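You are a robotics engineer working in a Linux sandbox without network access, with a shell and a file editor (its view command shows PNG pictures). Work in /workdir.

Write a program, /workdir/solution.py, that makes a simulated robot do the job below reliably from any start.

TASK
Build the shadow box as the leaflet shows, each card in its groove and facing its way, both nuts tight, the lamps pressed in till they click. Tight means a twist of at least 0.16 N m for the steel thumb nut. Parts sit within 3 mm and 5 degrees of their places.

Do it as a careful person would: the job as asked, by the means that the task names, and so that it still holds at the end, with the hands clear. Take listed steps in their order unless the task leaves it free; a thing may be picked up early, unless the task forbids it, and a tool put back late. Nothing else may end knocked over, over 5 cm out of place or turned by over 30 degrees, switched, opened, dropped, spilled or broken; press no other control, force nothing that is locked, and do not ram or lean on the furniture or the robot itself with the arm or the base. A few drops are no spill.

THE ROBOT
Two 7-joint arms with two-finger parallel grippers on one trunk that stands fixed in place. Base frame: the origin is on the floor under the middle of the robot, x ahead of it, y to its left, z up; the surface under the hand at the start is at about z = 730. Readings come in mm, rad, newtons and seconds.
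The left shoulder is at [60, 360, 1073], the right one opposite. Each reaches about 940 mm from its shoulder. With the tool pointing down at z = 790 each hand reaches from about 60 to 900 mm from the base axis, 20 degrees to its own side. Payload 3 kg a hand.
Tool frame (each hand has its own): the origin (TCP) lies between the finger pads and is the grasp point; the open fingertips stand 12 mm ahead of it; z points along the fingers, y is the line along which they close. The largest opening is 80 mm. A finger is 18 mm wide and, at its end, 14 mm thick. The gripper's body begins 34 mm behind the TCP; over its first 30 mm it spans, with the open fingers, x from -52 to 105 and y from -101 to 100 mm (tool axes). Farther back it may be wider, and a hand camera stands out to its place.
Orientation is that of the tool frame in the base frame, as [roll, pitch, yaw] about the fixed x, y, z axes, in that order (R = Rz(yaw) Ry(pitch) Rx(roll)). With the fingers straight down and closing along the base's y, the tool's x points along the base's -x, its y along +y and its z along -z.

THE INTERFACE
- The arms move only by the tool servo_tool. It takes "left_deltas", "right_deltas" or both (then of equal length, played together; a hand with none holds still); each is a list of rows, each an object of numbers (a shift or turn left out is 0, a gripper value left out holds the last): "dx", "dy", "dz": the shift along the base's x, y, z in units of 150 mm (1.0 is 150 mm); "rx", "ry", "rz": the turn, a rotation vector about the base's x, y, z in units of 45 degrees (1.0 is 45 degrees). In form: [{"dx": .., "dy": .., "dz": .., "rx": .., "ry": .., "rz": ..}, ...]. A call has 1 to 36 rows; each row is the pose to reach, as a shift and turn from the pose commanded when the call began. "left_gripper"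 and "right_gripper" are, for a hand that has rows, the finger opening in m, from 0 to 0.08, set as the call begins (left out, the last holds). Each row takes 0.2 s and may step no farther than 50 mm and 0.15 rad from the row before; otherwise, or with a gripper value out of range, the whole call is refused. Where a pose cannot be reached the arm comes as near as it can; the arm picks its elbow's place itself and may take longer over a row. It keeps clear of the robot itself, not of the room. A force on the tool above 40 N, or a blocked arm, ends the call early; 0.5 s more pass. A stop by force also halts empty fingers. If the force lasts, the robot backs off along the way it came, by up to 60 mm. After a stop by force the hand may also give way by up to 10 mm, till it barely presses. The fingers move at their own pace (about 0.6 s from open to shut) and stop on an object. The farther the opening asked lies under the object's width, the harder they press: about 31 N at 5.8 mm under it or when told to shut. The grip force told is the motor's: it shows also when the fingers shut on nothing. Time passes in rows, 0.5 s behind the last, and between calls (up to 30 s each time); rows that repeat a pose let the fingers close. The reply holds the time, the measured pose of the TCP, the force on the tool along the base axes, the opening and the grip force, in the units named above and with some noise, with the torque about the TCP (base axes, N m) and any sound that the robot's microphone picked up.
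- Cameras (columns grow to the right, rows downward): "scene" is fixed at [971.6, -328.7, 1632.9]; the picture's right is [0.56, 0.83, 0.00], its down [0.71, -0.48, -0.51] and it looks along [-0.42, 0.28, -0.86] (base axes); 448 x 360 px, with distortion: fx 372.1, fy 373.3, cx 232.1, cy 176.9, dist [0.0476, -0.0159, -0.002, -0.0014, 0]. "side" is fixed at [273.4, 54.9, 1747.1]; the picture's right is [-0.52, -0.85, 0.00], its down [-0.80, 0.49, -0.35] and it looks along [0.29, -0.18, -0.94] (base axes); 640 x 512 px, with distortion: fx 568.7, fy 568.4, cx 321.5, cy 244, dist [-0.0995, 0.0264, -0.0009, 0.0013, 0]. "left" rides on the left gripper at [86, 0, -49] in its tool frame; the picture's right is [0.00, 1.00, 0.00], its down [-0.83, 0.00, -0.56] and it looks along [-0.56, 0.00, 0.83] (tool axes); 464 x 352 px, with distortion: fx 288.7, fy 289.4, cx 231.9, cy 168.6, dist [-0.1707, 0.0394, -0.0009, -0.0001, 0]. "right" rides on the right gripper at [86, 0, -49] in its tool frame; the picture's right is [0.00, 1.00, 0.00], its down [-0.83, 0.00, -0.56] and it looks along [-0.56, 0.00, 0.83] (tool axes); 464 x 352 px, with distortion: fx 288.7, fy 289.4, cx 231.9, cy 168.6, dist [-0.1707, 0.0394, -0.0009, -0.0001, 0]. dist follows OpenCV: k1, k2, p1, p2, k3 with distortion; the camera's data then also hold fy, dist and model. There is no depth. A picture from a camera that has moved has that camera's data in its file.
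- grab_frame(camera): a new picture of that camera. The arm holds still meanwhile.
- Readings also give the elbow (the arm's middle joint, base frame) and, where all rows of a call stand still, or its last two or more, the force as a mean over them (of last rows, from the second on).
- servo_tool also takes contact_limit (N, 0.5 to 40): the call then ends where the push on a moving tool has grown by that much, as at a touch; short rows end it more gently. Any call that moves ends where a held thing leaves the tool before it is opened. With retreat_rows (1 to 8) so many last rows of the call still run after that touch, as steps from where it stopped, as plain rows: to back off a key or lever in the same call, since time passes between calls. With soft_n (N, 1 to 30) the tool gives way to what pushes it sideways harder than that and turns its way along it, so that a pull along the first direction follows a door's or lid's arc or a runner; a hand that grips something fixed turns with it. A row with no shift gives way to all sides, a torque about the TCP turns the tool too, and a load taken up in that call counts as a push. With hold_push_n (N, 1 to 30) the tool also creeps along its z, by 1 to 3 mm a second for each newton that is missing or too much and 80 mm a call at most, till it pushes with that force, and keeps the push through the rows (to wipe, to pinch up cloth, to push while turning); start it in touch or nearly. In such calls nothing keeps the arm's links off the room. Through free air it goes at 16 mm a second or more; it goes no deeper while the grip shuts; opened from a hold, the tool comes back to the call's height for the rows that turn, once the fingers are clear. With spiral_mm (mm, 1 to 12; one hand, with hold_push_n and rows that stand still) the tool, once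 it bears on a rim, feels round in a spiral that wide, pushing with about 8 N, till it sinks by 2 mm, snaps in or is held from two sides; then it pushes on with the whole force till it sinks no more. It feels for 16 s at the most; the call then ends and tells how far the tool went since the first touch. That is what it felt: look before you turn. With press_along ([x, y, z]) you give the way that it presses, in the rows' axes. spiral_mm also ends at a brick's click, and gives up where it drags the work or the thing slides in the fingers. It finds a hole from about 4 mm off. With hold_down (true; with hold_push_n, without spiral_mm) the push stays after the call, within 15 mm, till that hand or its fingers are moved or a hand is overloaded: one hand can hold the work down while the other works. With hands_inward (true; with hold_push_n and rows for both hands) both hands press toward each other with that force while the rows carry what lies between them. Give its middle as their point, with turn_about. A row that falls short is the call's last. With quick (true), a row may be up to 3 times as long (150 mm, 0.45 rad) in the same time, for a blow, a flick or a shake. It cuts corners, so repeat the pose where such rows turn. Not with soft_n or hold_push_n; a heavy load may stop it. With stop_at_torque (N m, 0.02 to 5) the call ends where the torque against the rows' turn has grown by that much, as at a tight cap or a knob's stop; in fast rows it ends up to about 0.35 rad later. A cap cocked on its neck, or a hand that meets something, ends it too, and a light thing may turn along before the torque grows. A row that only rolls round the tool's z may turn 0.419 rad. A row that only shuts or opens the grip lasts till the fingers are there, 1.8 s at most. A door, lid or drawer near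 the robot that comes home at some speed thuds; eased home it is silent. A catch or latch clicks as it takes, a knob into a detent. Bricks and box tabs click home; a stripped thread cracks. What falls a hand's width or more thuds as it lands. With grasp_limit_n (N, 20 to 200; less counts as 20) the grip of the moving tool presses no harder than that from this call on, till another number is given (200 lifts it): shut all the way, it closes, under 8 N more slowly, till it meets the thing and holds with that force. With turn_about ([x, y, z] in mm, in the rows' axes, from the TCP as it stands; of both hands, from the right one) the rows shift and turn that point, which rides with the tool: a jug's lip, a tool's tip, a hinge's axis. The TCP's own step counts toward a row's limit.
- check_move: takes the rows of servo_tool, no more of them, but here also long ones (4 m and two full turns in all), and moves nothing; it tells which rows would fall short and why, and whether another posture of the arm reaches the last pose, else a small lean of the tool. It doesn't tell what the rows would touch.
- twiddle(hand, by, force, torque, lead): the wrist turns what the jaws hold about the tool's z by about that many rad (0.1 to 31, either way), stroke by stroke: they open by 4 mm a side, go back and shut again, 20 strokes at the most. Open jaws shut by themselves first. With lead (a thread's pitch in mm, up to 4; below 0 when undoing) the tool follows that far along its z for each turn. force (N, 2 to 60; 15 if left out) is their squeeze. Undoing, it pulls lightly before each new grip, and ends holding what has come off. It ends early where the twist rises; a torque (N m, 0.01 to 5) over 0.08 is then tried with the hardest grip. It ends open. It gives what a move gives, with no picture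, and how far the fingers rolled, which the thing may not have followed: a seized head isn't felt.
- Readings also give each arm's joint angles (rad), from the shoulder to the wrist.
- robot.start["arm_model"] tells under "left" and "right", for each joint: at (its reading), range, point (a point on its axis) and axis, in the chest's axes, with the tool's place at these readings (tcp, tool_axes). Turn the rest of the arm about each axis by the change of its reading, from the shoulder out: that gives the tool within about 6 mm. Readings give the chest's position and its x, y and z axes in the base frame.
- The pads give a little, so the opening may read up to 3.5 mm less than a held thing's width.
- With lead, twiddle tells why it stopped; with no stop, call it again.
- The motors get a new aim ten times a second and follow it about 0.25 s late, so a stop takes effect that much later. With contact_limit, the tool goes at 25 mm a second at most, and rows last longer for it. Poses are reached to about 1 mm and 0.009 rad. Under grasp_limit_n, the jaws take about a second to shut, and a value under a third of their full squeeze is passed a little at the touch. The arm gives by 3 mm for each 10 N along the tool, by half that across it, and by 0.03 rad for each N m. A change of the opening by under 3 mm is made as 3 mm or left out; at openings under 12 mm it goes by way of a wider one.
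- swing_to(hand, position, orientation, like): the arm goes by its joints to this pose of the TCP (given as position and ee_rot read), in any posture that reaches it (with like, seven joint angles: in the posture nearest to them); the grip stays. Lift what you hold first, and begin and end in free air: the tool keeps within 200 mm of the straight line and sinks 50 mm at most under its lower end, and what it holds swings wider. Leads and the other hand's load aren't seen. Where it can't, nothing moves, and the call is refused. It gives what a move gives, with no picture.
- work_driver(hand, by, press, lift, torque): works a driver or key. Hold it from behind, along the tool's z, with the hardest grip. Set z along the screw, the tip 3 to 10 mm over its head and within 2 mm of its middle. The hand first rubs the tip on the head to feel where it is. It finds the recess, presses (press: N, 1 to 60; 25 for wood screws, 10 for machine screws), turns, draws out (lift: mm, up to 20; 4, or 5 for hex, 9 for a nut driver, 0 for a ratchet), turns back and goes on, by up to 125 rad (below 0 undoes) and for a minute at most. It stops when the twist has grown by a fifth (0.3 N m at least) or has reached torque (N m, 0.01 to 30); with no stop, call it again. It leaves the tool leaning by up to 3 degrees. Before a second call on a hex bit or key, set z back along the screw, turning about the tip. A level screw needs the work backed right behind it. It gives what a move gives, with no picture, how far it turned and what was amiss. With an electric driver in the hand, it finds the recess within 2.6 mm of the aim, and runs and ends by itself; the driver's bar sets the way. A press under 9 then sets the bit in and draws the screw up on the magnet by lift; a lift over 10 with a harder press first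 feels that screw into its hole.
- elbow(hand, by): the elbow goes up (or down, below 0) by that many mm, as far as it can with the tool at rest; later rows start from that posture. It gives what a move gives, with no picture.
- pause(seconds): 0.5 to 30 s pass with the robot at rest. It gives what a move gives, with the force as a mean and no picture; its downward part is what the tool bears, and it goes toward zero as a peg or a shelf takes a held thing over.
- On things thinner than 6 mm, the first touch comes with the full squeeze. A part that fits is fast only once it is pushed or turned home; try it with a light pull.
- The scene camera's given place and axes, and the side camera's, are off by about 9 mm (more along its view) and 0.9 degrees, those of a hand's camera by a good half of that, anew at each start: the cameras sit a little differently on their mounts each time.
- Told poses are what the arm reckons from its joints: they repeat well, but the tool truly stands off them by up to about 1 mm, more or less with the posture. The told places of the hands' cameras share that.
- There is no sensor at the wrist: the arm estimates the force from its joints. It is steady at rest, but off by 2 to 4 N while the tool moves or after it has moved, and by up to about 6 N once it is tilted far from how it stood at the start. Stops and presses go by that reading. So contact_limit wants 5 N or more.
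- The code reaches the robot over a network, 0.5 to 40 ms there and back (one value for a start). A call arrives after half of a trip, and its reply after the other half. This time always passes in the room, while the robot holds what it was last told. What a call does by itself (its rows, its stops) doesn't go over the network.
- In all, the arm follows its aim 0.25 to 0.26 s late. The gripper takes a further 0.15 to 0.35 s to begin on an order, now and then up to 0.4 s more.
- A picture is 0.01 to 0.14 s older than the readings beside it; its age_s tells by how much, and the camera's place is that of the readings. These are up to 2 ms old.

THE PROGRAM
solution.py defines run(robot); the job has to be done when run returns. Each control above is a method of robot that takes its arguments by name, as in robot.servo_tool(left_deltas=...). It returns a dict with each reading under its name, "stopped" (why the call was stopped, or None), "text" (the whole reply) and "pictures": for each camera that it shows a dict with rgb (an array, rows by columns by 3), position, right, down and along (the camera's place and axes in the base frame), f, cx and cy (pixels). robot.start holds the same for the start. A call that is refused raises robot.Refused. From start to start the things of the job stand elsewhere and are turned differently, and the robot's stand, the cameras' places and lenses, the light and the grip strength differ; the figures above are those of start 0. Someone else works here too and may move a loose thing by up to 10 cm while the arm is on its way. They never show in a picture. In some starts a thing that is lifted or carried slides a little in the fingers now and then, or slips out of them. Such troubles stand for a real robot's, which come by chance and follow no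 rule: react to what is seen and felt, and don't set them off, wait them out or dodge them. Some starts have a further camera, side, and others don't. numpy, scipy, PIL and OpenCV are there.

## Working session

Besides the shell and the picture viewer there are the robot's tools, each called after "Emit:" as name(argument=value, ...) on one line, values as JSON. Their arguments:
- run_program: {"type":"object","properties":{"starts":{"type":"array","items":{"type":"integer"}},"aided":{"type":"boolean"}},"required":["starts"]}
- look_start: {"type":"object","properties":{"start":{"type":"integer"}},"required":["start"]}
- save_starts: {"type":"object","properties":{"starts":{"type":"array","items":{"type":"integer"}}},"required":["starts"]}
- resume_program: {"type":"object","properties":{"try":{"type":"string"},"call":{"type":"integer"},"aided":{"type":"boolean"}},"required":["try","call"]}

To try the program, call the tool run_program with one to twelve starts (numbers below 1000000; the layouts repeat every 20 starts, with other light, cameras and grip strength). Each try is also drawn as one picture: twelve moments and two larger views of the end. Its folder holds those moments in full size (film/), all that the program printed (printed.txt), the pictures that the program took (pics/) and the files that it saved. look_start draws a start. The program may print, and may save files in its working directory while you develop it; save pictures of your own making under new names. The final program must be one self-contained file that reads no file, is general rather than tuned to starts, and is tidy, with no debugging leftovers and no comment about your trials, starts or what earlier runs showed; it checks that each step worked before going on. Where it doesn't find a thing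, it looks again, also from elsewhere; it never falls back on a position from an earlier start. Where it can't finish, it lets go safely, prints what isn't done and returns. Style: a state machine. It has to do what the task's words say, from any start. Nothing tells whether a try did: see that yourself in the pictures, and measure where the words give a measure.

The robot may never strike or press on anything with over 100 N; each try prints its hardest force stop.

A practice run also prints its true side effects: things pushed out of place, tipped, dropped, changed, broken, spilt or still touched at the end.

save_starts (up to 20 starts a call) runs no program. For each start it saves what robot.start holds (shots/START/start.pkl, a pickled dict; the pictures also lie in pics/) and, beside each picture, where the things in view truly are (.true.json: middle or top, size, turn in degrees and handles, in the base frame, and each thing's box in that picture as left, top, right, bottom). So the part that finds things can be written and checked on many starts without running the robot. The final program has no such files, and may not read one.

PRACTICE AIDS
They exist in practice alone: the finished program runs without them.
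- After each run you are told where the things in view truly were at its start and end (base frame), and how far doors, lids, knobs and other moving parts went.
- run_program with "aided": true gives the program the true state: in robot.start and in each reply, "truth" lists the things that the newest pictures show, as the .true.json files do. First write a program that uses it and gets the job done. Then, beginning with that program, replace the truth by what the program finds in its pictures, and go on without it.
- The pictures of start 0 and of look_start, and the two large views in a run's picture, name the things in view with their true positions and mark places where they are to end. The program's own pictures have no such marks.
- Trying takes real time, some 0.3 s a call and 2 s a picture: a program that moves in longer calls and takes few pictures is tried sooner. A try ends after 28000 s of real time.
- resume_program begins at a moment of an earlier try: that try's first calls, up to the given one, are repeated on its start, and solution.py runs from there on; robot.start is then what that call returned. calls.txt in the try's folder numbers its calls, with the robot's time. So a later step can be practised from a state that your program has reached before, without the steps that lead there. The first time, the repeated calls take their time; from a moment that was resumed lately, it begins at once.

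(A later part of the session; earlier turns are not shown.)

```bash
cd /workdir
grep -n -v "servo\|elbow" runs/025_start215/states.txt | sed -n '/green/,/take_lid/p' | cut -c1-150 | head -70; grep -A8 "insert_card \['green" runs/025_start215/states.txt | cut -c1-140 | head -12;  grep -B7 "insert_card \['green" runs/025_start215/states.txt | cut -c1-140
```

```text
161:160 t282 real589 take_card ['green card']
162:   > take left [ 73. 215.  92. -90.   0.   0.] w 2 o 20 room -20.0
169:166 t294 real610 insert_card ['green card']
171:   > TROUBLE insert_card the left arm stopped: stopped in row 6 (left hand): the held thing left the tool; the commanded pose is now the measured 
173:168 t297 real617 check_card ['green card']
175:   > tint -21 0.0 103.0 [0.78]
179:   > tint 73 215.0 93.0 [0.9, 0.86, 0.91]
180:   > TROUBLE check_card the green card shows neither in its groove nor in its slot
181:176 t304 real625 check_card ['green card']
183:   > tint -21 0.0 103.0 [0.34]
184:178 t307 real629 take_card ['red card']
188:   > tint -143 215.0 93.0 [0.07, 0.16, 0.13]
189:   > take left [-143.  216.   92.  -90.    0.    0.] w 2 o 20 room -20.0
195:   > TROUBLE take_card the left arm stopped: stopped in row 3 (left hand): the held thing left the tool; the commanded pose is now the measured on
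197:190 t323 real656 check_card ['red card']
199:   > tint -35 0.0 103.0 [2.14]
203:   > tint -143 216.0 93.0 [0.08, 0.22, 0.12]
204:198 t332 real668 measure_case ['red card']
212:   > edges [589.4  96.7 738.5] -0.21 [ -3.2  -2.7  -4.2 -13.2   4.    3.2] 0.9
213:210 t351 real688 take_card ['red card']
217:   > tint -143 221.0 93.0 [0.15, 0.22]
218:   > take right [-143.  219.   92.   90.    0.    0.] w 2 o 20 room -20.0
224:221 t366 real717 insert_card ['red card']
230:226 t377 real753 check_card ['red card']
232:   > tint -34 -0.1 103.0 [0.1]
233:228 t379 real756 take_card ['white card']
234:   > take left [-71. 215.  92. -90.   0.   0.] w 2 o 20 room -20.0
241:234 t394 real782 insert_card ['white card']
248:240 t406 real836 check_card ['white card']
250:   > tint -48 -0.1 103.0 [0.05]
251:242 t408 real839 take_card ['pane']
252:   > take left [ 37. 215.  92. -90.   0.   0.] w 2 o 20 room -20.0
256:   > TROUBLE take_card the fingers met something on their way down
258:246 t415 real857 check_card ['pane']
260:   > tint -62 -0.1 103.0 [1.26]
264:   > tint 37 215.0 93.0 [0.05, 0.04, 0.03]
265:254 t425 real869 measure_case ['pane']
272:   > edges [589.6  96.9 738. ] -0.2 [ -3.2  -2.7  -4.2 -13.2   4.    3.2] 0.98
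273:265 t442 real892 take_card ['pane']
279:   > tint 37 215.0 93.0 [0.03, 0.02, 0.04]
280:   > take left [ 37. 215.  92. -90.   0.   0.] w 2 o 20 room -20.0
284:   > TROUBLE take_card the fingers met something on their way down
286:277 t461 real927 check_card ['pane']
288:   > tint -62 0.2 103.0 [0.42]
292:   > tint 37 215.0 93.0 [0.04, 0.03, 0.02]
293:285 t469 real939 measure_case ['pane']
301:   > edges [589.2  96.8 738.8] -0.19 [ -3.2  -2.7  -4.2 -13.2   4.    3.2] 0.98
302:297 t487 real963 take_card ['pane']
308:   > tint 37 215.0 93.0 [0.02, 0.06, 0.02]
309:   > take left [ 37. 215.  92. -90.   0.   0.] w 2 o 20 room -20.0
311:   > TROUBLE take_card the left arm stopped: stopped in row 9 (left hand): the force on the tool passed its limit at 49 N (the readings are from a
313:307 t503 real986 check_card ['pane']
315:   > tint -62 0.0 103.0 [0.67]
319:   > tint 37 215.0 93.0 [0.04, 0.04, 0.06]
320:315 t511 real999 measure_case ['pane']
329:   > edges [589.1  97.3 738.3] -0.34 [ -3.2  -2.7  -4.2 -13.2   4.    3.2] 0.93
330:328 t530 real1024 take_card ['pane']
336:   > tint 37 215.0 93.0 [0.03, 0.02, 0.03]
337:   > take left [ 37.  215.5  92.  -90.    0.    0. ] w 2 o 20 room -20.0
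341:   > TROUBLE take_card the fingers met something on their way down
343:340 t551 real1065 check_card ['pane']
345:   > tint -62 0.6 103.0 [1.31]
349:   > tint 37 215.5 93.0 [0.02, 0.03, 0.02]
350:348 t559 real1076 measure_case ['pane']
358:   > edges [589.3  97.  738.4] -0.18 [ -3.2  -2.7  -4.2 -13.2   4.    3.2] 0.75
359:360 t576 real1101 take_card ['pane']
365:   > tint 37 215.0 93.0 [0.04, 0.03, 0.04]
366:   > take left [ 37.  215.5  92.  -90.    0.    0. ] w 2 o 20 room -20.0
370:   > TROUBLE take_card the fingers met something on their way down
372:372 t597 real1139 check_card ['pane']
166 t294 real610 insert_card ['green card']
      167 servo l t295.2 [603.6, 174.6, 975.1] w0.0 F[-2.2, 0.1, 1.8]  stopped in row 6 (left hand): the held thing left the tool; the comma
   > TROUBLE insert_card the left arm stopped: stopped in row 6 (left hand): the held thing left the tool; the commanded pose is now the mea
      168 servo l t297.0 [603.5, 174.5, 975.2] w19.8 F[-2.4, 0.2, 2.1]  
168 t297 real617 check_card ['green card']
      169 servo l t299.1 [488.2, 53.5, 965.1] w80.0 F[-0.3, 0.4, 3.4]  
   > tint -21 0.0 103.0 [0.78]
      171 servo l t301.3 [582.0, 267.7, 955.1] w80.0 F[-1.5, -1.8, 1.7]  
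      173 servo l t302.4 [607.1, 267.7, 954.9] w80.0 F[-0.4, -1.2, 2.2]  
   > take left [ 73. 215.  92. -90.   0.   0.] w 2 o 20 room -20.0
      161 servo l t286.6 [662.2, 309.0, 862.0] w19.8 F[-0.4, 1.0, 1.1]  
      162 elbow l t287.6 [662.2, 309.2, 862.0] w19.8 F[-0.9, 0.4, 0.7]  
      163 servo l t289.6 [662.7, 309.9, 830.8] w19.8 F[-0.6, -1.9, 1.5]  
      164 servo l t291.3 [662.7, 309.9, 830.8] w1.9 F[-1.0, -1.9, 1.2]  
      165 servo l t292.4 [662.6, 310.4, 860.7] w1.9 F[-1.3, 0.3, -1.0]  
      166 servo l t293.5 [662.1, 310.7, 975.1] w1.9 F[-2.5, -1.6, 2.3]  
166 t294 real610 insert_card ['green card']
```

```bash
cd /workdir; grep -v "servo\|elbow\|edges\|tint\|twidd" runs/025_start113/states.txt | grep -v "_card" | cut -c1-190 | head -48; grep -B6 -A1 "left the tool" runs/025_start201/states.txt | cut -c1-120; grep -B5 -A3 thud runs/025_start201/states.txt | cut -c1-120
```

```text
0 t0 real0 find_case ['blue card']
   > board [540. -16. 739.] 0 0.9
   > board [540. -12. 739.] 0 0.93
6 t11 real14 measure_left ['blue card']
   > board [544.  -4. 739.] 0 0.67
29 t41 real56 read_rack ['blue card']
   > cards True [0.12, -0.06, 0.05] 0.16
35 t51 real69 measure_right ['blue card']
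   > board [544.  -8. 739.] 0 0.69
59 t87 real122 survey ['blue card']
   > parts 5 [('nut', 132.6, 94.9, 0, 0.9), ('nut', -165.6, -202.7, 0, 0.89), ('lamp', -71.5, -216.2, -105, 0.79), ('lamp', 101.5, -67.2, 70, 0.68)]
69 t103 real143 clear_gap ['blue card']
69 t103 real144 move_lid ['blue card']
   > take right [  54.8 -213.6   20.    89.9    0.     0. ] w 16 o 36 room 32.0
   > down [  60. -255.   20.  180.    0.    0.]
82 t128 real192 rake ['blue card']
   > parts 1 [('nut', 132.8, 96.0, 0, 0.93), ('lamp', 99.8, -65.8, 69, 0.68)]
   > take right [-143.  215.   92.   90.    0.    0.] w 2 o 20 room -20.0
   > down [-143.  215.   98.   90.    0.    0.]
101 t166 real321 survey ['blue card']
   > parts 5 [('nut', 132.0, 95.6, 0, 0.89), ('nut', -166.8, -203.3, 0, 0.88), ('lamp', -74.5, -216.5, -105, 0.78), ('lamp', 17.8, -133.0, 106, 0.66)]
111 t179 real338 clear_gap ['blue card']
   > take left [109. 215.  92. -90.   0.   0.] w 2 o 20 room -20.0
   > take left [  1. 215.  92. -90.   0.   0.] w 2 o 20 room -20.0
   > take left [-107.  215.   92.  -90.    0.    0.] w 2 o 20 room -20.0
   > take left [-35. 215.  92. -90.   0.   0.] w 2 o 20 room -20.0
   > take left [ 73. 215.  92. -90.   0.   0.] w 2 o 20 room -20.0
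   > take left [-143.   217.5   92.   -90.     0.     0. ] w 2 o 20 room -20.0
   > take left [-71. 215.  92. -90.   0.   0.] w 2 o 20 room -20.0
   > take left [ 37. 215.  92. -90.   0.   0.] w 2 o 20 room -20.0
215 t376 real814 measure_case ['lid']
227 t396 real837 survey ['lid']
   > parts 5 [('nut', -166.3, -203.1, 0, 0.89), ('nut', 133.0, 94.6, 0, 0.88), ('lamp', -73.8, -216.2, -105, 0.79), ('lamp', 18.0, -133.5, 108, 0.64)]
237 t410 real855 take_lid ['lid']
   > take right [  61.6 -256.7   20.   180.     0.     0. ] w 16 o 36 room 29.0
   > TROUBLE take_lid the right arm stopped: stopped in row 3 (right hand): the held thing left the tool; the commanded pose is now the measured one
249 t430 real883 check_lid ['lid']
   > top (-5, 0) 135.0 None
252 t440 real893 measure_case ['lid']
262 t454 real911 survey ['lid']
   > parts 5 [('nut', 133.1, 96.0, 0, 0.9), ('nut', -166.3, -203.0, 0, 0.87), ('lamp', -74.0, -216.2, -105, 0.79), ('lamp', 17.2, -132.8, 108, 0.65)]
272 t466 real928 take_lid ['lid']
   > take right [  61.5 -256.3   20.   180.     0.     0. ] w 16 o 36 room 29.0
   > TROUBLE take_lid the fingers met something on their way down
281 t482 real957 check_lid ['lid']
   > top (-5, 0) 135.0 None
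284 t490 real968 measure_case ['lid']
294 t504 real989 survey ['lid']
      252 servo r t422.5 [549.7, -267.0, 783.2] w37.4 F[-1.0, 2.3, 1.4]  
      253 servo r t424.2 [550.3, -266.4, 753.5] w37.4 F[-1.6, 1.4, 1.8]  
      254 servo r t425.9 [550.3, -266.4, 753.3] w23.8 F[-1.6, 1.5, 1.8]  
      255 servo r t427.0 [550.0, -266.6, 782.8] w23.8 F[0.4, 1.3, 0.4]  
      256 servo r t429.1 [550.5, -267.1, 923.1] w23.8 F[0.0, 1.9, 1.2]  
256 t429 real886 start_nut ['right nut']
      257 servo r t430.7 [491.3, -134.9, 923.0] w0.0 F[0.3, 0.9, 2.0] thud stopped in row 6 (right hand): the held thing
   > TROUBLE start_nut the right arm stopped: stopped in row 6 (right hand): the held thing left the tool; the commanded
      258 servo r t432.7 [491.4, -134.6, 923.1] w37.1 F[0.6, 1.2, 0.7]  
      108 servo r t181.1 [454.5, 162.3, 832.0] w20.3 F[0.2, 1.3, 1.4]  
      109 servo r t182.8 [454.3, 162.5, 831.9] w2.0 F[-0.1, 1.7, 1.5]  
      110 servo r t183.9 [454.2, 162.3, 861.3] w0.6 F[0.2, 1.6, 0.6]  
      111 servo r t185.8 [454.7, 163.0, 974.2] w0.6 F[-1.4, 1.3, 0.9]  
   > TROUBLE take_card the fingers stand 0.6 mm apart on a thing of 2 mm
      112 servo r t187.5 [454.7, 163.1, 974.4] w19.7 F[-1.3, 1.2, 1.5] thud 
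112 t188 real383 check_card ['teal card']
      113 servo r t190.1 [401.9, -10.0, 965.7] w80.0 F[-0.5, 0.4, 1.6]  
   > tint -7 0.0 103.0 [1.19]
--
      253 servo r t424.2 [550.3, -266.4, 753.5] w37.4 F[-1.6, 1.4, 1.8]  
      254 servo r t425.9 [550.3, -266.4, 753.3] w23.8 F[-1.6, 1.5, 1.8]  
      255 servo r t427.0 [550.0, -266.6, 782.8] w23.8 F[0.4, 1.3, 0.4]  
      256 servo r t429.1 [550.5, -267.1, 923.1] w23.8 F[0.0, 1.9, 1.2]  
256 t429 real886 start_nut ['right nut']
      257 servo r t430.7 [491.3, -134.9, 923.0] w0.0 F[0.3, 0.9, 2.0] thud stopped in row 6 (right hand): the held thing
   > TROUBLE start_nut the right arm stopped: stopped in row 6 (right hand): the held thing left the tool; the commanded
      258 servo r t432.7 [491.4, -134.6, 923.1] w37.1 F[0.6, 1.2, 0.7]  
      259 servo r t433.4 [491.7, -134.5, 924.1] w37.1 F[-0.8, 1.0, -0.1]  
```

```bash
cd /workdir
grep -v "servo\|elbow\|edges\|tint\|twidd" runs/025_start113/states.txt | sed -n '/left nut/,$p' | cut -c1-170 | head -14; grep -B7 "TROUBLE take_part the right" runs/025_start113/states.txt | cut -c1-110;  grep -B8 "TROUBLE take_lid the fingers" runs/025_start113/states.txt | cut -c1-130; grep "> take right.*w 16" runs/025_start113/states.txt; grep "tint -62" runs/025_start215/states.txt | tr '\n' ' '; echo; grep -h "tint .* 103.0" runs/025_start2[03-5]*/states.txt | awk '{print $3,$6}' | tr -d '[]' | sort -n | awk '{k=int(($1+70)/14); a[k]=a[k]" "$2} END{for(k in a) print k,a[k]}'
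```

```text
365 t802 real1758 read_sockets ['left nut']
367 t805 real1761 take_part ['left nut']
   > TROUBLE take_part no nut can be taken
367 t805 real1762 survey ['left nut']
   > parts 5 [('nut', 118.6, 127.3, 0, 0.94), ('lamp', -74.0, -216.5, -105, 0.79), ('lamp', 18.8, -132.8, 108, 0.68)]
377 t818 real1773 take_part ['left nut']
   > TROUBLE take_part no nut can be taken
377 t818 real1774 survey ['left nut']
   > parts 5 [('nut', 118.9, 128.2, 0, 0.95), ('lamp', -74.0, -215.5, -105, 0.8), ('lamp', 18.0, -132.8, 106, 0.66)]
387 t834 real1788 take_part ['left nut']
   > TROUBLE take_part no nut can be taken
387 t834 real1789 survey ['left nut']
   > parts 5 [('nut', 119.1, 128.0, 0, 0.94), ('lamp', -73.8, -215.8, -105, 0.79), ('lamp', 17.5, -133.5, 106, 0.67)]
397 t851 real1804 take_part ['left nut']
   > parts 1 [('nut', 133.0, 95.6, 0, 0.88)]
   > take right [132.9  95.7  14.  -10.    0.    0. ] w 25 o 37 room 6.0
      329 servo r t571.5 [672.6, 90.4, 781.5] w36.7 F[0.6, 0.5, 1.3]  
      330 servo r t574.0 [672.7, 90.2, 754.4] w36.7 F[0.3, 0.9, 0.8]  
      331 servo r t575.6 [672.7, 90.1, 754.3] w23.9 F[0.3, 0.9, 0.8]  
      332 servo r t576.7 [672.5, 89.8, 784.1] w23.9 F[1.1, 0.7, -0.5]  
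      333 servo r t578.0 [672.9, 90.2, 901.8] w0.0 F[0.7, 0.1, -0.5]  stopped in row 4 (right hand): the held 
   > TROUBLE take_part the right arm stopped: stopped in row 4 (right hand): the held thing left the tool; the
272 t466 real928 take_lid ['lid']
      273 servo r t470.7 [631.2, -226.7, 886.0] w79.8 F[2.0, -0.4, 0.8]  
      275 servo r t475.3 [602.4, -259.1, 924.2] w35.6 F[1.0, 1.7, -0.2]  
      276 servo r t476.9 [600.7, -260.4, 789.7] w35.6 F[0.4, 0.1, -0.1]  
   > take right [  61.5 -256.3   20.   180.     0.     0. ] w 16 o 36 room 29.0
      278 servo r t477.7 [600.7, -261.1, 789.2] w35.6 F[0.9, 0.0, -0.6]  
      279 servo r t479.1 [601.6, -261.6, 775.7] w35.6 F[1.3, 1.1, 1.1]  stopped in row 5 (right hand): the force on the tool chang
      280 servo r t480.1 [601.4, -261.7, 775.4] w35.6 F[1.2, 1.0, 0.5]  stopped in row 2 (right hand): the force on the tool chang
   > TROUBLE take_lid the fingers met something on their way down
   > take right [  54.8 -213.6   20.    89.9    0.     0. ] w 16 o 36 room 32.0
   > take right [  61.6 -256.7   20.   180.     0.     0. ] w 16 o 36 room 29.0
   > take right [  61.5 -256.3   20.   180.     0.     0. ] w 16 o 36 room 29.0
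   > take right [  35.5 -240.3   20.   182.     0.     0. ] w 16 o 36 room 29.0
   > tint -62 -0.1 103.0 [1.26]    > tint -62 0.2 103.0 [0.42]    > tint -62 0.0 103.0 [0.67]    > tint -62 0.6 103.0 [1.31]    > tint -62 0.2 103.0 [0.41] 
0  0.01 0.03 0.04 0.05 0.05 0.05 0.06 0.09
1  0.03 0.05 0.06 0.08 0.09 0.1 0.1 0.11
2  0.11 0.12 0.14 0.17 0.21 0.24 0.26 0.28
3  0.02 0.03 0.03 0.07 0.09 0.1 0.13 0.17
4  0.03 0.05 0.05 0.11 0.14 0.25 0.26 0.32 1.19
5  0.02 0.03 0.04 0.05 0.06 0.07 0.09 0.1
6  0.02 0.03 0.04 0.07 0.08 0.12 0.14 0.21
7  0.0 0.03 0.06 0.06 0.09 0.1 0.1 0.16
```

```bash
cd /workdir; wc -l src/*.py
```

```text
   20 src/a_head.py
  277 src/b_motion.py
   86 src/c_view.py
  130 src/d1_case.py
  186 src/d2_parts.py
   73 src/d3_cards.py
   90 src/e_space.py
  188 src/f_grasp.py
  537 src/g_job.py
 1587 total
```

```bash
cd /workdir; cat src/a_head.py src/b_motion.py src/c_view.py
```

```text
"""Builds the shadow box: eight cards, the lid, two thumb nuts and two lamps.

The hand cameras find the case, tell the cards in the rack apart by their colours and search the
board for the loose parts. The class Job at the end is the state machine that does the steps.

Lengths are in mm and angles in degrees. A pose is [x, y, z, yaw, pitch, roll]: with all angles
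zero the fingers point down and close along y, and the hand camera looks ahead along x; a positive
pitch lifts the camera. Once the case is found, everything is given in the board frame: the origin
lies on the board under the middle of the case, x points to the case's back, y to its left, z up.
"""
import collections
import contextlib
import itertools

import cv2
import numpy as np
from scipy import ndimage
from scipy.optimize import least_squares, linear_sum_assignment
from scipy.spatial.transform import Rotation


# ---------------------------------------------------------------- geometry

DOWN = np.diag([-1.0, 1.0, -1.0])
CAMERA_AT = np.array([86.0, 0.0, -49.0])
CAMERA_AXIS = np.array([-0.562, 0.0, 0.827])


class Trouble(Exception):
    """A step did not go as it should; the text says what happened."""


@contextlib.contextmanager
def only_reported(robot):
    """Trouble inside this block is printed and has no further consequence."""
    try:
        yield
    except (Trouble, robot.Refused) as trouble:
        print(f'letting go: {trouble}')


def vec(*values):
    return np.array(values, float)


def spin(rotation_vector):
    return cv2.Rodrigues(np.asarray(rotation_vector, float))[0]


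def about_z(degrees):
    return spin([0, 0, np.radians(degrees)])


def wrap(degrees, period=360.0):
    return (degrees + period / 2) % period - period / 2


def heading(degrees):
    return about_z(degrees)[:, 0]


def make_pose(point, yaw=0.0, pitch=0.0, roll=0.0):
    return vec(*point, yaw, pitch, roll)


def at_height(pose, z):
    return vec(*pose[:2], z, *pose[3:])


def shifted(pose, shift):
    return vec(*(pose[:3] + shift), *pose[3:])


def raised(pose, up):
    return at_height(pose, pose[2] + up)


def attitude(pose):
    return Rotation.from_euler('ZYX', pose[3:], degrees=True).as_matrix() @ DOWN


def viewpoint(target, distance, yaw, pitch):
    """The pose from which the hand camera has the target in the middle of its picture."""
    axes = attitude(vec(0, 0, 0, yaw, pitch, 0))
    return make_pose(target - axes @ (CAMERA_AT + distance * CAMERA_AXIS), yaw, pitch)


class Frame:
    """A frame that is shifted, and turned about the vertical."""

    def __init__(self, x=0.0, y=0.0, z=0.0, yaw=0.0):
        self.origin, self.yaw, self.axes = vec(x, y, z), yaw, about_z(yaw)

    def outward(self, points):
        return np.asarray(points, float) @ self.axes.T + self.origin

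    def inward(self, points):
        return (np.asarray(points, float) - self.origin) @ self.axes

    def pose_outward(self, pose):
        return make_pose(self.outward(pose[:3]), pose[3] + self.yaw, *pose[4:])

    def pose_inward(self, pose):
        return make_pose(self.inward(pose[:3]), pose[3] - self.yaw, *pose[4:])

    def moved(self, x, y, z, yaw):
        return Frame(*self.outward([x, y, z]), self.yaw + yaw)


# ---------------------------------------------------------------- arms

class Linkage:
    """The joints of one arm, in the base frame; tells how well a pose can be reached."""

    def __init__(self, start, side):
        model = start['arm_model'][side]
        chest, axes = np.array(start['chest position']), np.array(start['chest axes'])
        self.at, self.limits = np.array(model['at']), np.array(model['range'])
        self.points = np.array(model['point']) @ axes + chest
        self.axes = np.array(model['axis']) @ axes
        self.tcp = np.array(model['tcp']) @ axes + chest
        self.tool = (np.array(model['tool_axes']) @ axes).T
        self.shoulder = self.points[0]
        self.sense = np.sign(self.axes[0, 2])

    def forward(self, joints):
        turn, shift, points, axes = np.eye(3), np.zeros(3), [], []
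        for point, axis, angle in zip(self.points, self.axes, joints - self.at):
            points.append(turn @ point + shift)
            axes.append(turn @ axis)
            step = spin(axes[-1] * angle)
            turn, shift = step @ turn, step @ (shift - points[-1]) + points[-1]
        return turn @ self.tcp + shift, turn @ self.tool, np.array(points), np.array(axes)

    def solve(self, pose):
        """Joint angles for a pose with the elbow straight above the arm's line, or None."""
        away = pose[:2] - self.shoulder[:2]
        bearing = np.arctan2(away[1], away[0])
        joints = vec(self.sense * bearing, 0.2, 0, 2.0, 0, 1.0, self.sense * (bearing - np.radians(pose[3])))
        free, wanted = [0, 1, 3, 4, 5, 6], attitude(pose)
        for _ in range(25):
            tcp, tool, points, axes = self.forward(joints)
            error = np.r_[(pose[:3] - tcp) / 300, cv2.Rodrigues(wanted @ tool.T)[0].ravel()]
            if np.abs(error).max() < 2e-3:
                return joints
            jacobian = np.c_[np.cross(axes, tcp - points) / 300, axes][free].T
            step = np.linalg.solve(jacobian.T @ jacobian + 1e-3 * np.eye(6), jacobian.T @ error)
            joints[free] += step / max(1, np.abs(step).max() / 0.4)
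        return None

    def margin(self, joints):
        """Radians to the nearest joint limit or to the stretched elbow."""
        if joints is None:
            return -1.0
        to_limits = np.minimum(joints - self.limits[:, 0], self.limits[:, 1] - joints)
        return min(to_limits.min(), joints[3] - 0.6)


class Arm:
    """One arm with its gripper and camera. Poses go in and out in self.frame."""

    def __init__(self, robot, side):
        self.robot, self.side = robot, side
        self.linkage = Linkage(robot.start, side)
        self.rest = vec(450, 520 if side == 'left' else -520, 1100, 0, 0, 0)
        self.frame = Frame()
        self.mount_error = np.zeros(6)
        self.reply, self.sounds = robot.start, ''
        self.aim = self._measured()

    def read(self, name):
        return np.array(self.reply[f'{self.side}_{name}'], float)

    def _measured(self):
        axes = Rotation.from_euler('xyz', self.read('ee_rot')).as_matrix() @ DOWN
        yaw, pitch, roll = Rotation.from_matrix(axes).as_euler('ZYX', degrees=True)
        away = self.read('position')[:2] - self.linkage.shoulder[:2]
        by_joints = np.degrees(np.arctan2(away[1], away[0]) - self.linkage.sense * self.read('joint angles')[6])
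        return make_pose(self.read('position'), by_joints + wrap(yaw - by_joints), pitch, roll)

    @property
    def pose(self):
        return self.frame.pose_inward(self._measured())

    @property
    def goal(self):
        return self.frame.pose_inward(self.aim)

    @property
    def width(self):
        return float(self.read('width'))

    def middle_yaw(self, pose):
        """The yaw at which the wrist stands in the middle of its range."""
        away = self.frame.outward(pose[:3])[:2] - self.linkage.shoulder[:2]
        bearing = np.arctan2(away[1], away[0]) - self.linkage.sense * self.linkage.limits[6].mean()
        return np.degrees(bearing) - self.frame.yaw

    def unwound(self, pose):
        middle = self.middle_yaw(pose)
        return make_pose(pose[:3], middle + wrap(pose[3] - middle), *pose[4:])

    def joints(self, pose):
        return self.linkage.solve(self.frame.pose_outward(pose))

    def ease(self, *poses):
        return min(self.linkage.margin(self.joints(pose)) for pose in poses)

    def _rows(self, poses):
        back = attitude(self.aim).T
        keys = 'dx', 'dy', 'dz', 'rx', 'ry', 'rz'
        return [dict(zip(keys, np.r_[(pose[:3] - self.aim[:3]) / 150,
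                                     Rotation.from_matrix(attitude(pose) @ back).as_rotvec() / (np.pi / 4)].tolist()))
                for pose in poses]

    def _servo(self, poses, grip=None, **options):
        """One call of the servo; returns why it ended early, or None."""
        options[f'{self.side}_deltas'] = self._rows(poses)
        if grip is not None:
            options[f'{self.side}_gripper'] = float(grip) / 1000
        self.reply = self.robot.servo_tool(**options)
        self.sounds += str(self.reply.get('heard') or '')
        stopped, reached = self.reply['stopped'], self._measured()
        miss = max(np.linalg.norm((reached - poses[-1])[:3]), 2 * np.abs(reached - poses[-1])[3:].max())
        if not stopped and miss > 5 and 'out of reach' in self.reply['text']:
            stopped = 'out of reach'
        self.aim = reached if stopped or miss > 1.5 else poses[-1]
        return stopped

    def try_move(self, *waypoints, step=45.0, grip=None, **options):
        """Goes through the waypoints in straight lines; returns why it stopped, or None."""
        poses, last = [], self.aim
        for pose in map(self.frame.pose_outward, waypoints):
            change = pose - last
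            if poses and np.abs(change).max() < 0.01:
                continue
            count = int(np.ceil(max(np.linalg.norm(change[:3]) / step, np.linalg.norm(change[3:]) / 7.5, 1)))
            poses += [last + change * k / count for k in range(1, count + 1)] + [pose]
            last = pose
        poses.pop()
        while poses:
            count = sum(1 for _ in itertools.takewhile(lambda p: np.abs(p - self.aim)[3:].sum() < 165, poses[:36]))
            stopped = self._servo(poses[:count], grip, **options)
            if stopped:
                return stopped
            poses = poses[count:]
        return None

    def move(self, *waypoints, **options):
        stopped = self.try_move(*waypoints, **options)
        if stopped:
            raise Trouble(f'the {self.side} arm stopped: {stopped}')

    def raise_elbow(self):
        """Brings the elbow back above the arm's line where it has swung aside."""
        joints = self.linkage.solve(self.aim)
        if joints is not None:
            sag = self.linkage.forward(joints)[2][3, 2] - self.read('elbow')[2]
            if sag > 12:
                self.reply = self.robot.elbow(hand=self.side, by=float(sag))

        """Opens or shuts the fingers on the spot; returns the opening reached."""
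        self._servo([self.aim] * 4, opening)
        return self.width

    def touch(self, pose, force=7.0, step=3.0):
        """Goes slowly toward a pose; returns whether it met something on the way."""
        stopped = self.try_move(pose, step=step, contact_limit=force)
        if stopped and 'force' not in stopped:
            raise Trouble(f'the {self.side} arm stopped: {stopped}')
        return bool(stopped)

    def blocked(self, pose, force=7.0, step=3.0):
        """Like touch; but the force reading is unsteady, so a stop counts only when it comes again at that place."""
        stops = []
        while self.touch(pose, force, step):
            stops.append(self.pose[:3])
            if len(stops) > 2 or (len(stops) == 2 and np.linalg.norm(stops[1] - stops[0]) < 2):
                return True
        return False

    def press(self, force, rows=6, **options):
        """Pushes on the spot with a set force."""
        stopped = self._servo([self.aim] * rows, hold_push_n=force, **options)
        self.aim = self._measured()
        return stopped

    def twiddle(self, **options):
        """Turns what stands between the fingers; returns why it ended early, or None."""
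        self.reply = self.robot.twiddle(hand=self.side, **options)
        self.aim = self._measured()
        return self.reply['stopped']

    def picture(self):
        picture = self.robot.grab_frame(camera=self.side)['pictures'][self.side]
        return View(picture, self.width, self.frame, self.mount_error)


# ---------------------------------------------------------------- pictures

def box_corners(x, y, z):
    return np.array(list(itertools.product(x, y, z)), float)


def warmth(rgb):
    """High on wood, low on the grey board, whatever the brightness."""
    return (rgb[..., 0] - rgb[..., 2]) / (rgb.sum(-1) + 15)


class View:
    """A hand camera's picture, with the camera's place in a frame."""

    def __init__(self, picture, opening, frame=Frame(), mount_error=np.zeros(6)):
        self.rgb = picture['rgb'].astype(np.float32)
        self.light = np.log(self.rgb.mean(-1) + 4)
        self.cream = self.light + 4 * warmth(self.rgb)
        self.focal, self.middle = vec(picture['f'], picture['fy']), vec(picture['cx'], picture['cy'])
        self.distortion = np.array(picture['dist'], float)
        u, _, v = np.linalg.svd(np.array([picture['right'], picture['down'], picture['along']], float).T)
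        self.told_axes, self.told_position = u @ v, np.array(picture['position'], float)
        self.free = self._beside_fingers(opening, mount_error)
        self.place(frame, mount_error)

    def place(self, frame, mount_error):
        self.position = frame.inward(self.told_position + self.told_axes @ mount_error[:3])
        self.axes = frame.axes.T @ self.told_axes @ spin(mount_error[3:] / 1000)
        return self

    def _beside_fingers(self, opening, mount_error):
        """Marks the pixels that the fingers do not hide."""
        axes = np.c_[vec(0, 1, 0), np.cross(CAMERA_AXIS, vec(0, 1, 0)), CAMERA_AXIS]
        self.position, self.axes = CAMERA_AT + axes @ mount_error[:3], axes @ spin(mount_error[3:] / 1000)
        free, slack = np.ones(self.rgb.shape[:2], np.uint8), 3 if mount_error.any() else 8
        for side in (1, -1):
            inner, across = opening / 2 - slack, (-10 - slack, 10 + slack)
            corners = np.r_[box_corners(across, (side * inner, side * (inner + 14 + 2 * slack)), (-9, 12 + slack)),
                            box_corners(across, (side * (inner + 10), side * (inner + 26 + 2 * slack)), (-22, -34))]
            self._blank(free, corners)
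        return free.astype(np.float32)

    def _blank(self, mask, points):
        seen = (points - self.position) @ self.axes
        points = points[np.linalg.norm(seen[:, :2], axis=1) < 2.5 * seen[:, 2]]
        if len(points):
            cv2.fillConvexPoly(mask, cv2.convexHull(np.round(self.project(points)).astype(np.int32)), 0)

    def beside(self, solids):
        """Marks the pixels that neither the fingers nor these solids hide."""
        free = self.free.astype(np.uint8)
        for frame, half, radius in solids:
            x, y = half + radius
            cuts = np.linspace(-x, x, int(x / 30) + 2), np.linspace(-y, y, int(y / 30) + 2)
            for xs, ys in itertools.product(*(zip(cut, cut[1:]) for cut in cuts)):
                self._blank(free, frame.outward(box_corners(xs, ys, (-frame.origin[2], 0))))
        return free.astype(np.float32)

    def project(self, points):
        seen = (np.asarray(points, float) - self.position) @ self.axes
        depth = np.maximum(seen[..., 2], 1.0)
        x, y = seen[..., 0] / depth, seen[..., 1] / depth
        k1, k2, p1, p2, _ = self.distortion
        r = np.minimum(x * x + y * y, 2.0)
        radial = 1 + k1 * r + k2 * r * r
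        return np.stack([x * radial + 2 * p1 * x * y + p2 * (r + 2 * x * x),
                         y * radial + 2 * p2 * x * y + p1 * (r + 2 * y * y)], -1) * self.focal + self.middle

    @staticmethod
    def pick(image, pixels):
        grid = np.clip(pixels, -9, 9999).reshape(-1, pixels.shape[-2], 2).astype(np.float32)
        return cv2.remap(image, grid, None, cv2.INTER_LINEAR).reshape(pixels.shape[:-1] + image.shape[2:])

    def colours(self, pixels):
        """The colours at these pixels, and which of them lie in the free part of the picture."""
        return self.pick(self.rgb, pixels), self.pick(self.free, pixels) > 0.999

    def sample(self, points):
        return self.colours(self.project(points))


def plane(xs, ys, z):
    """A level grid of points; rows run along x and columns along y."""
    return np.stack(np.broadcast_arrays(np.asarray(xs, float)[:, None], np.asarray(ys, float)[None], float(z)), -1)
```

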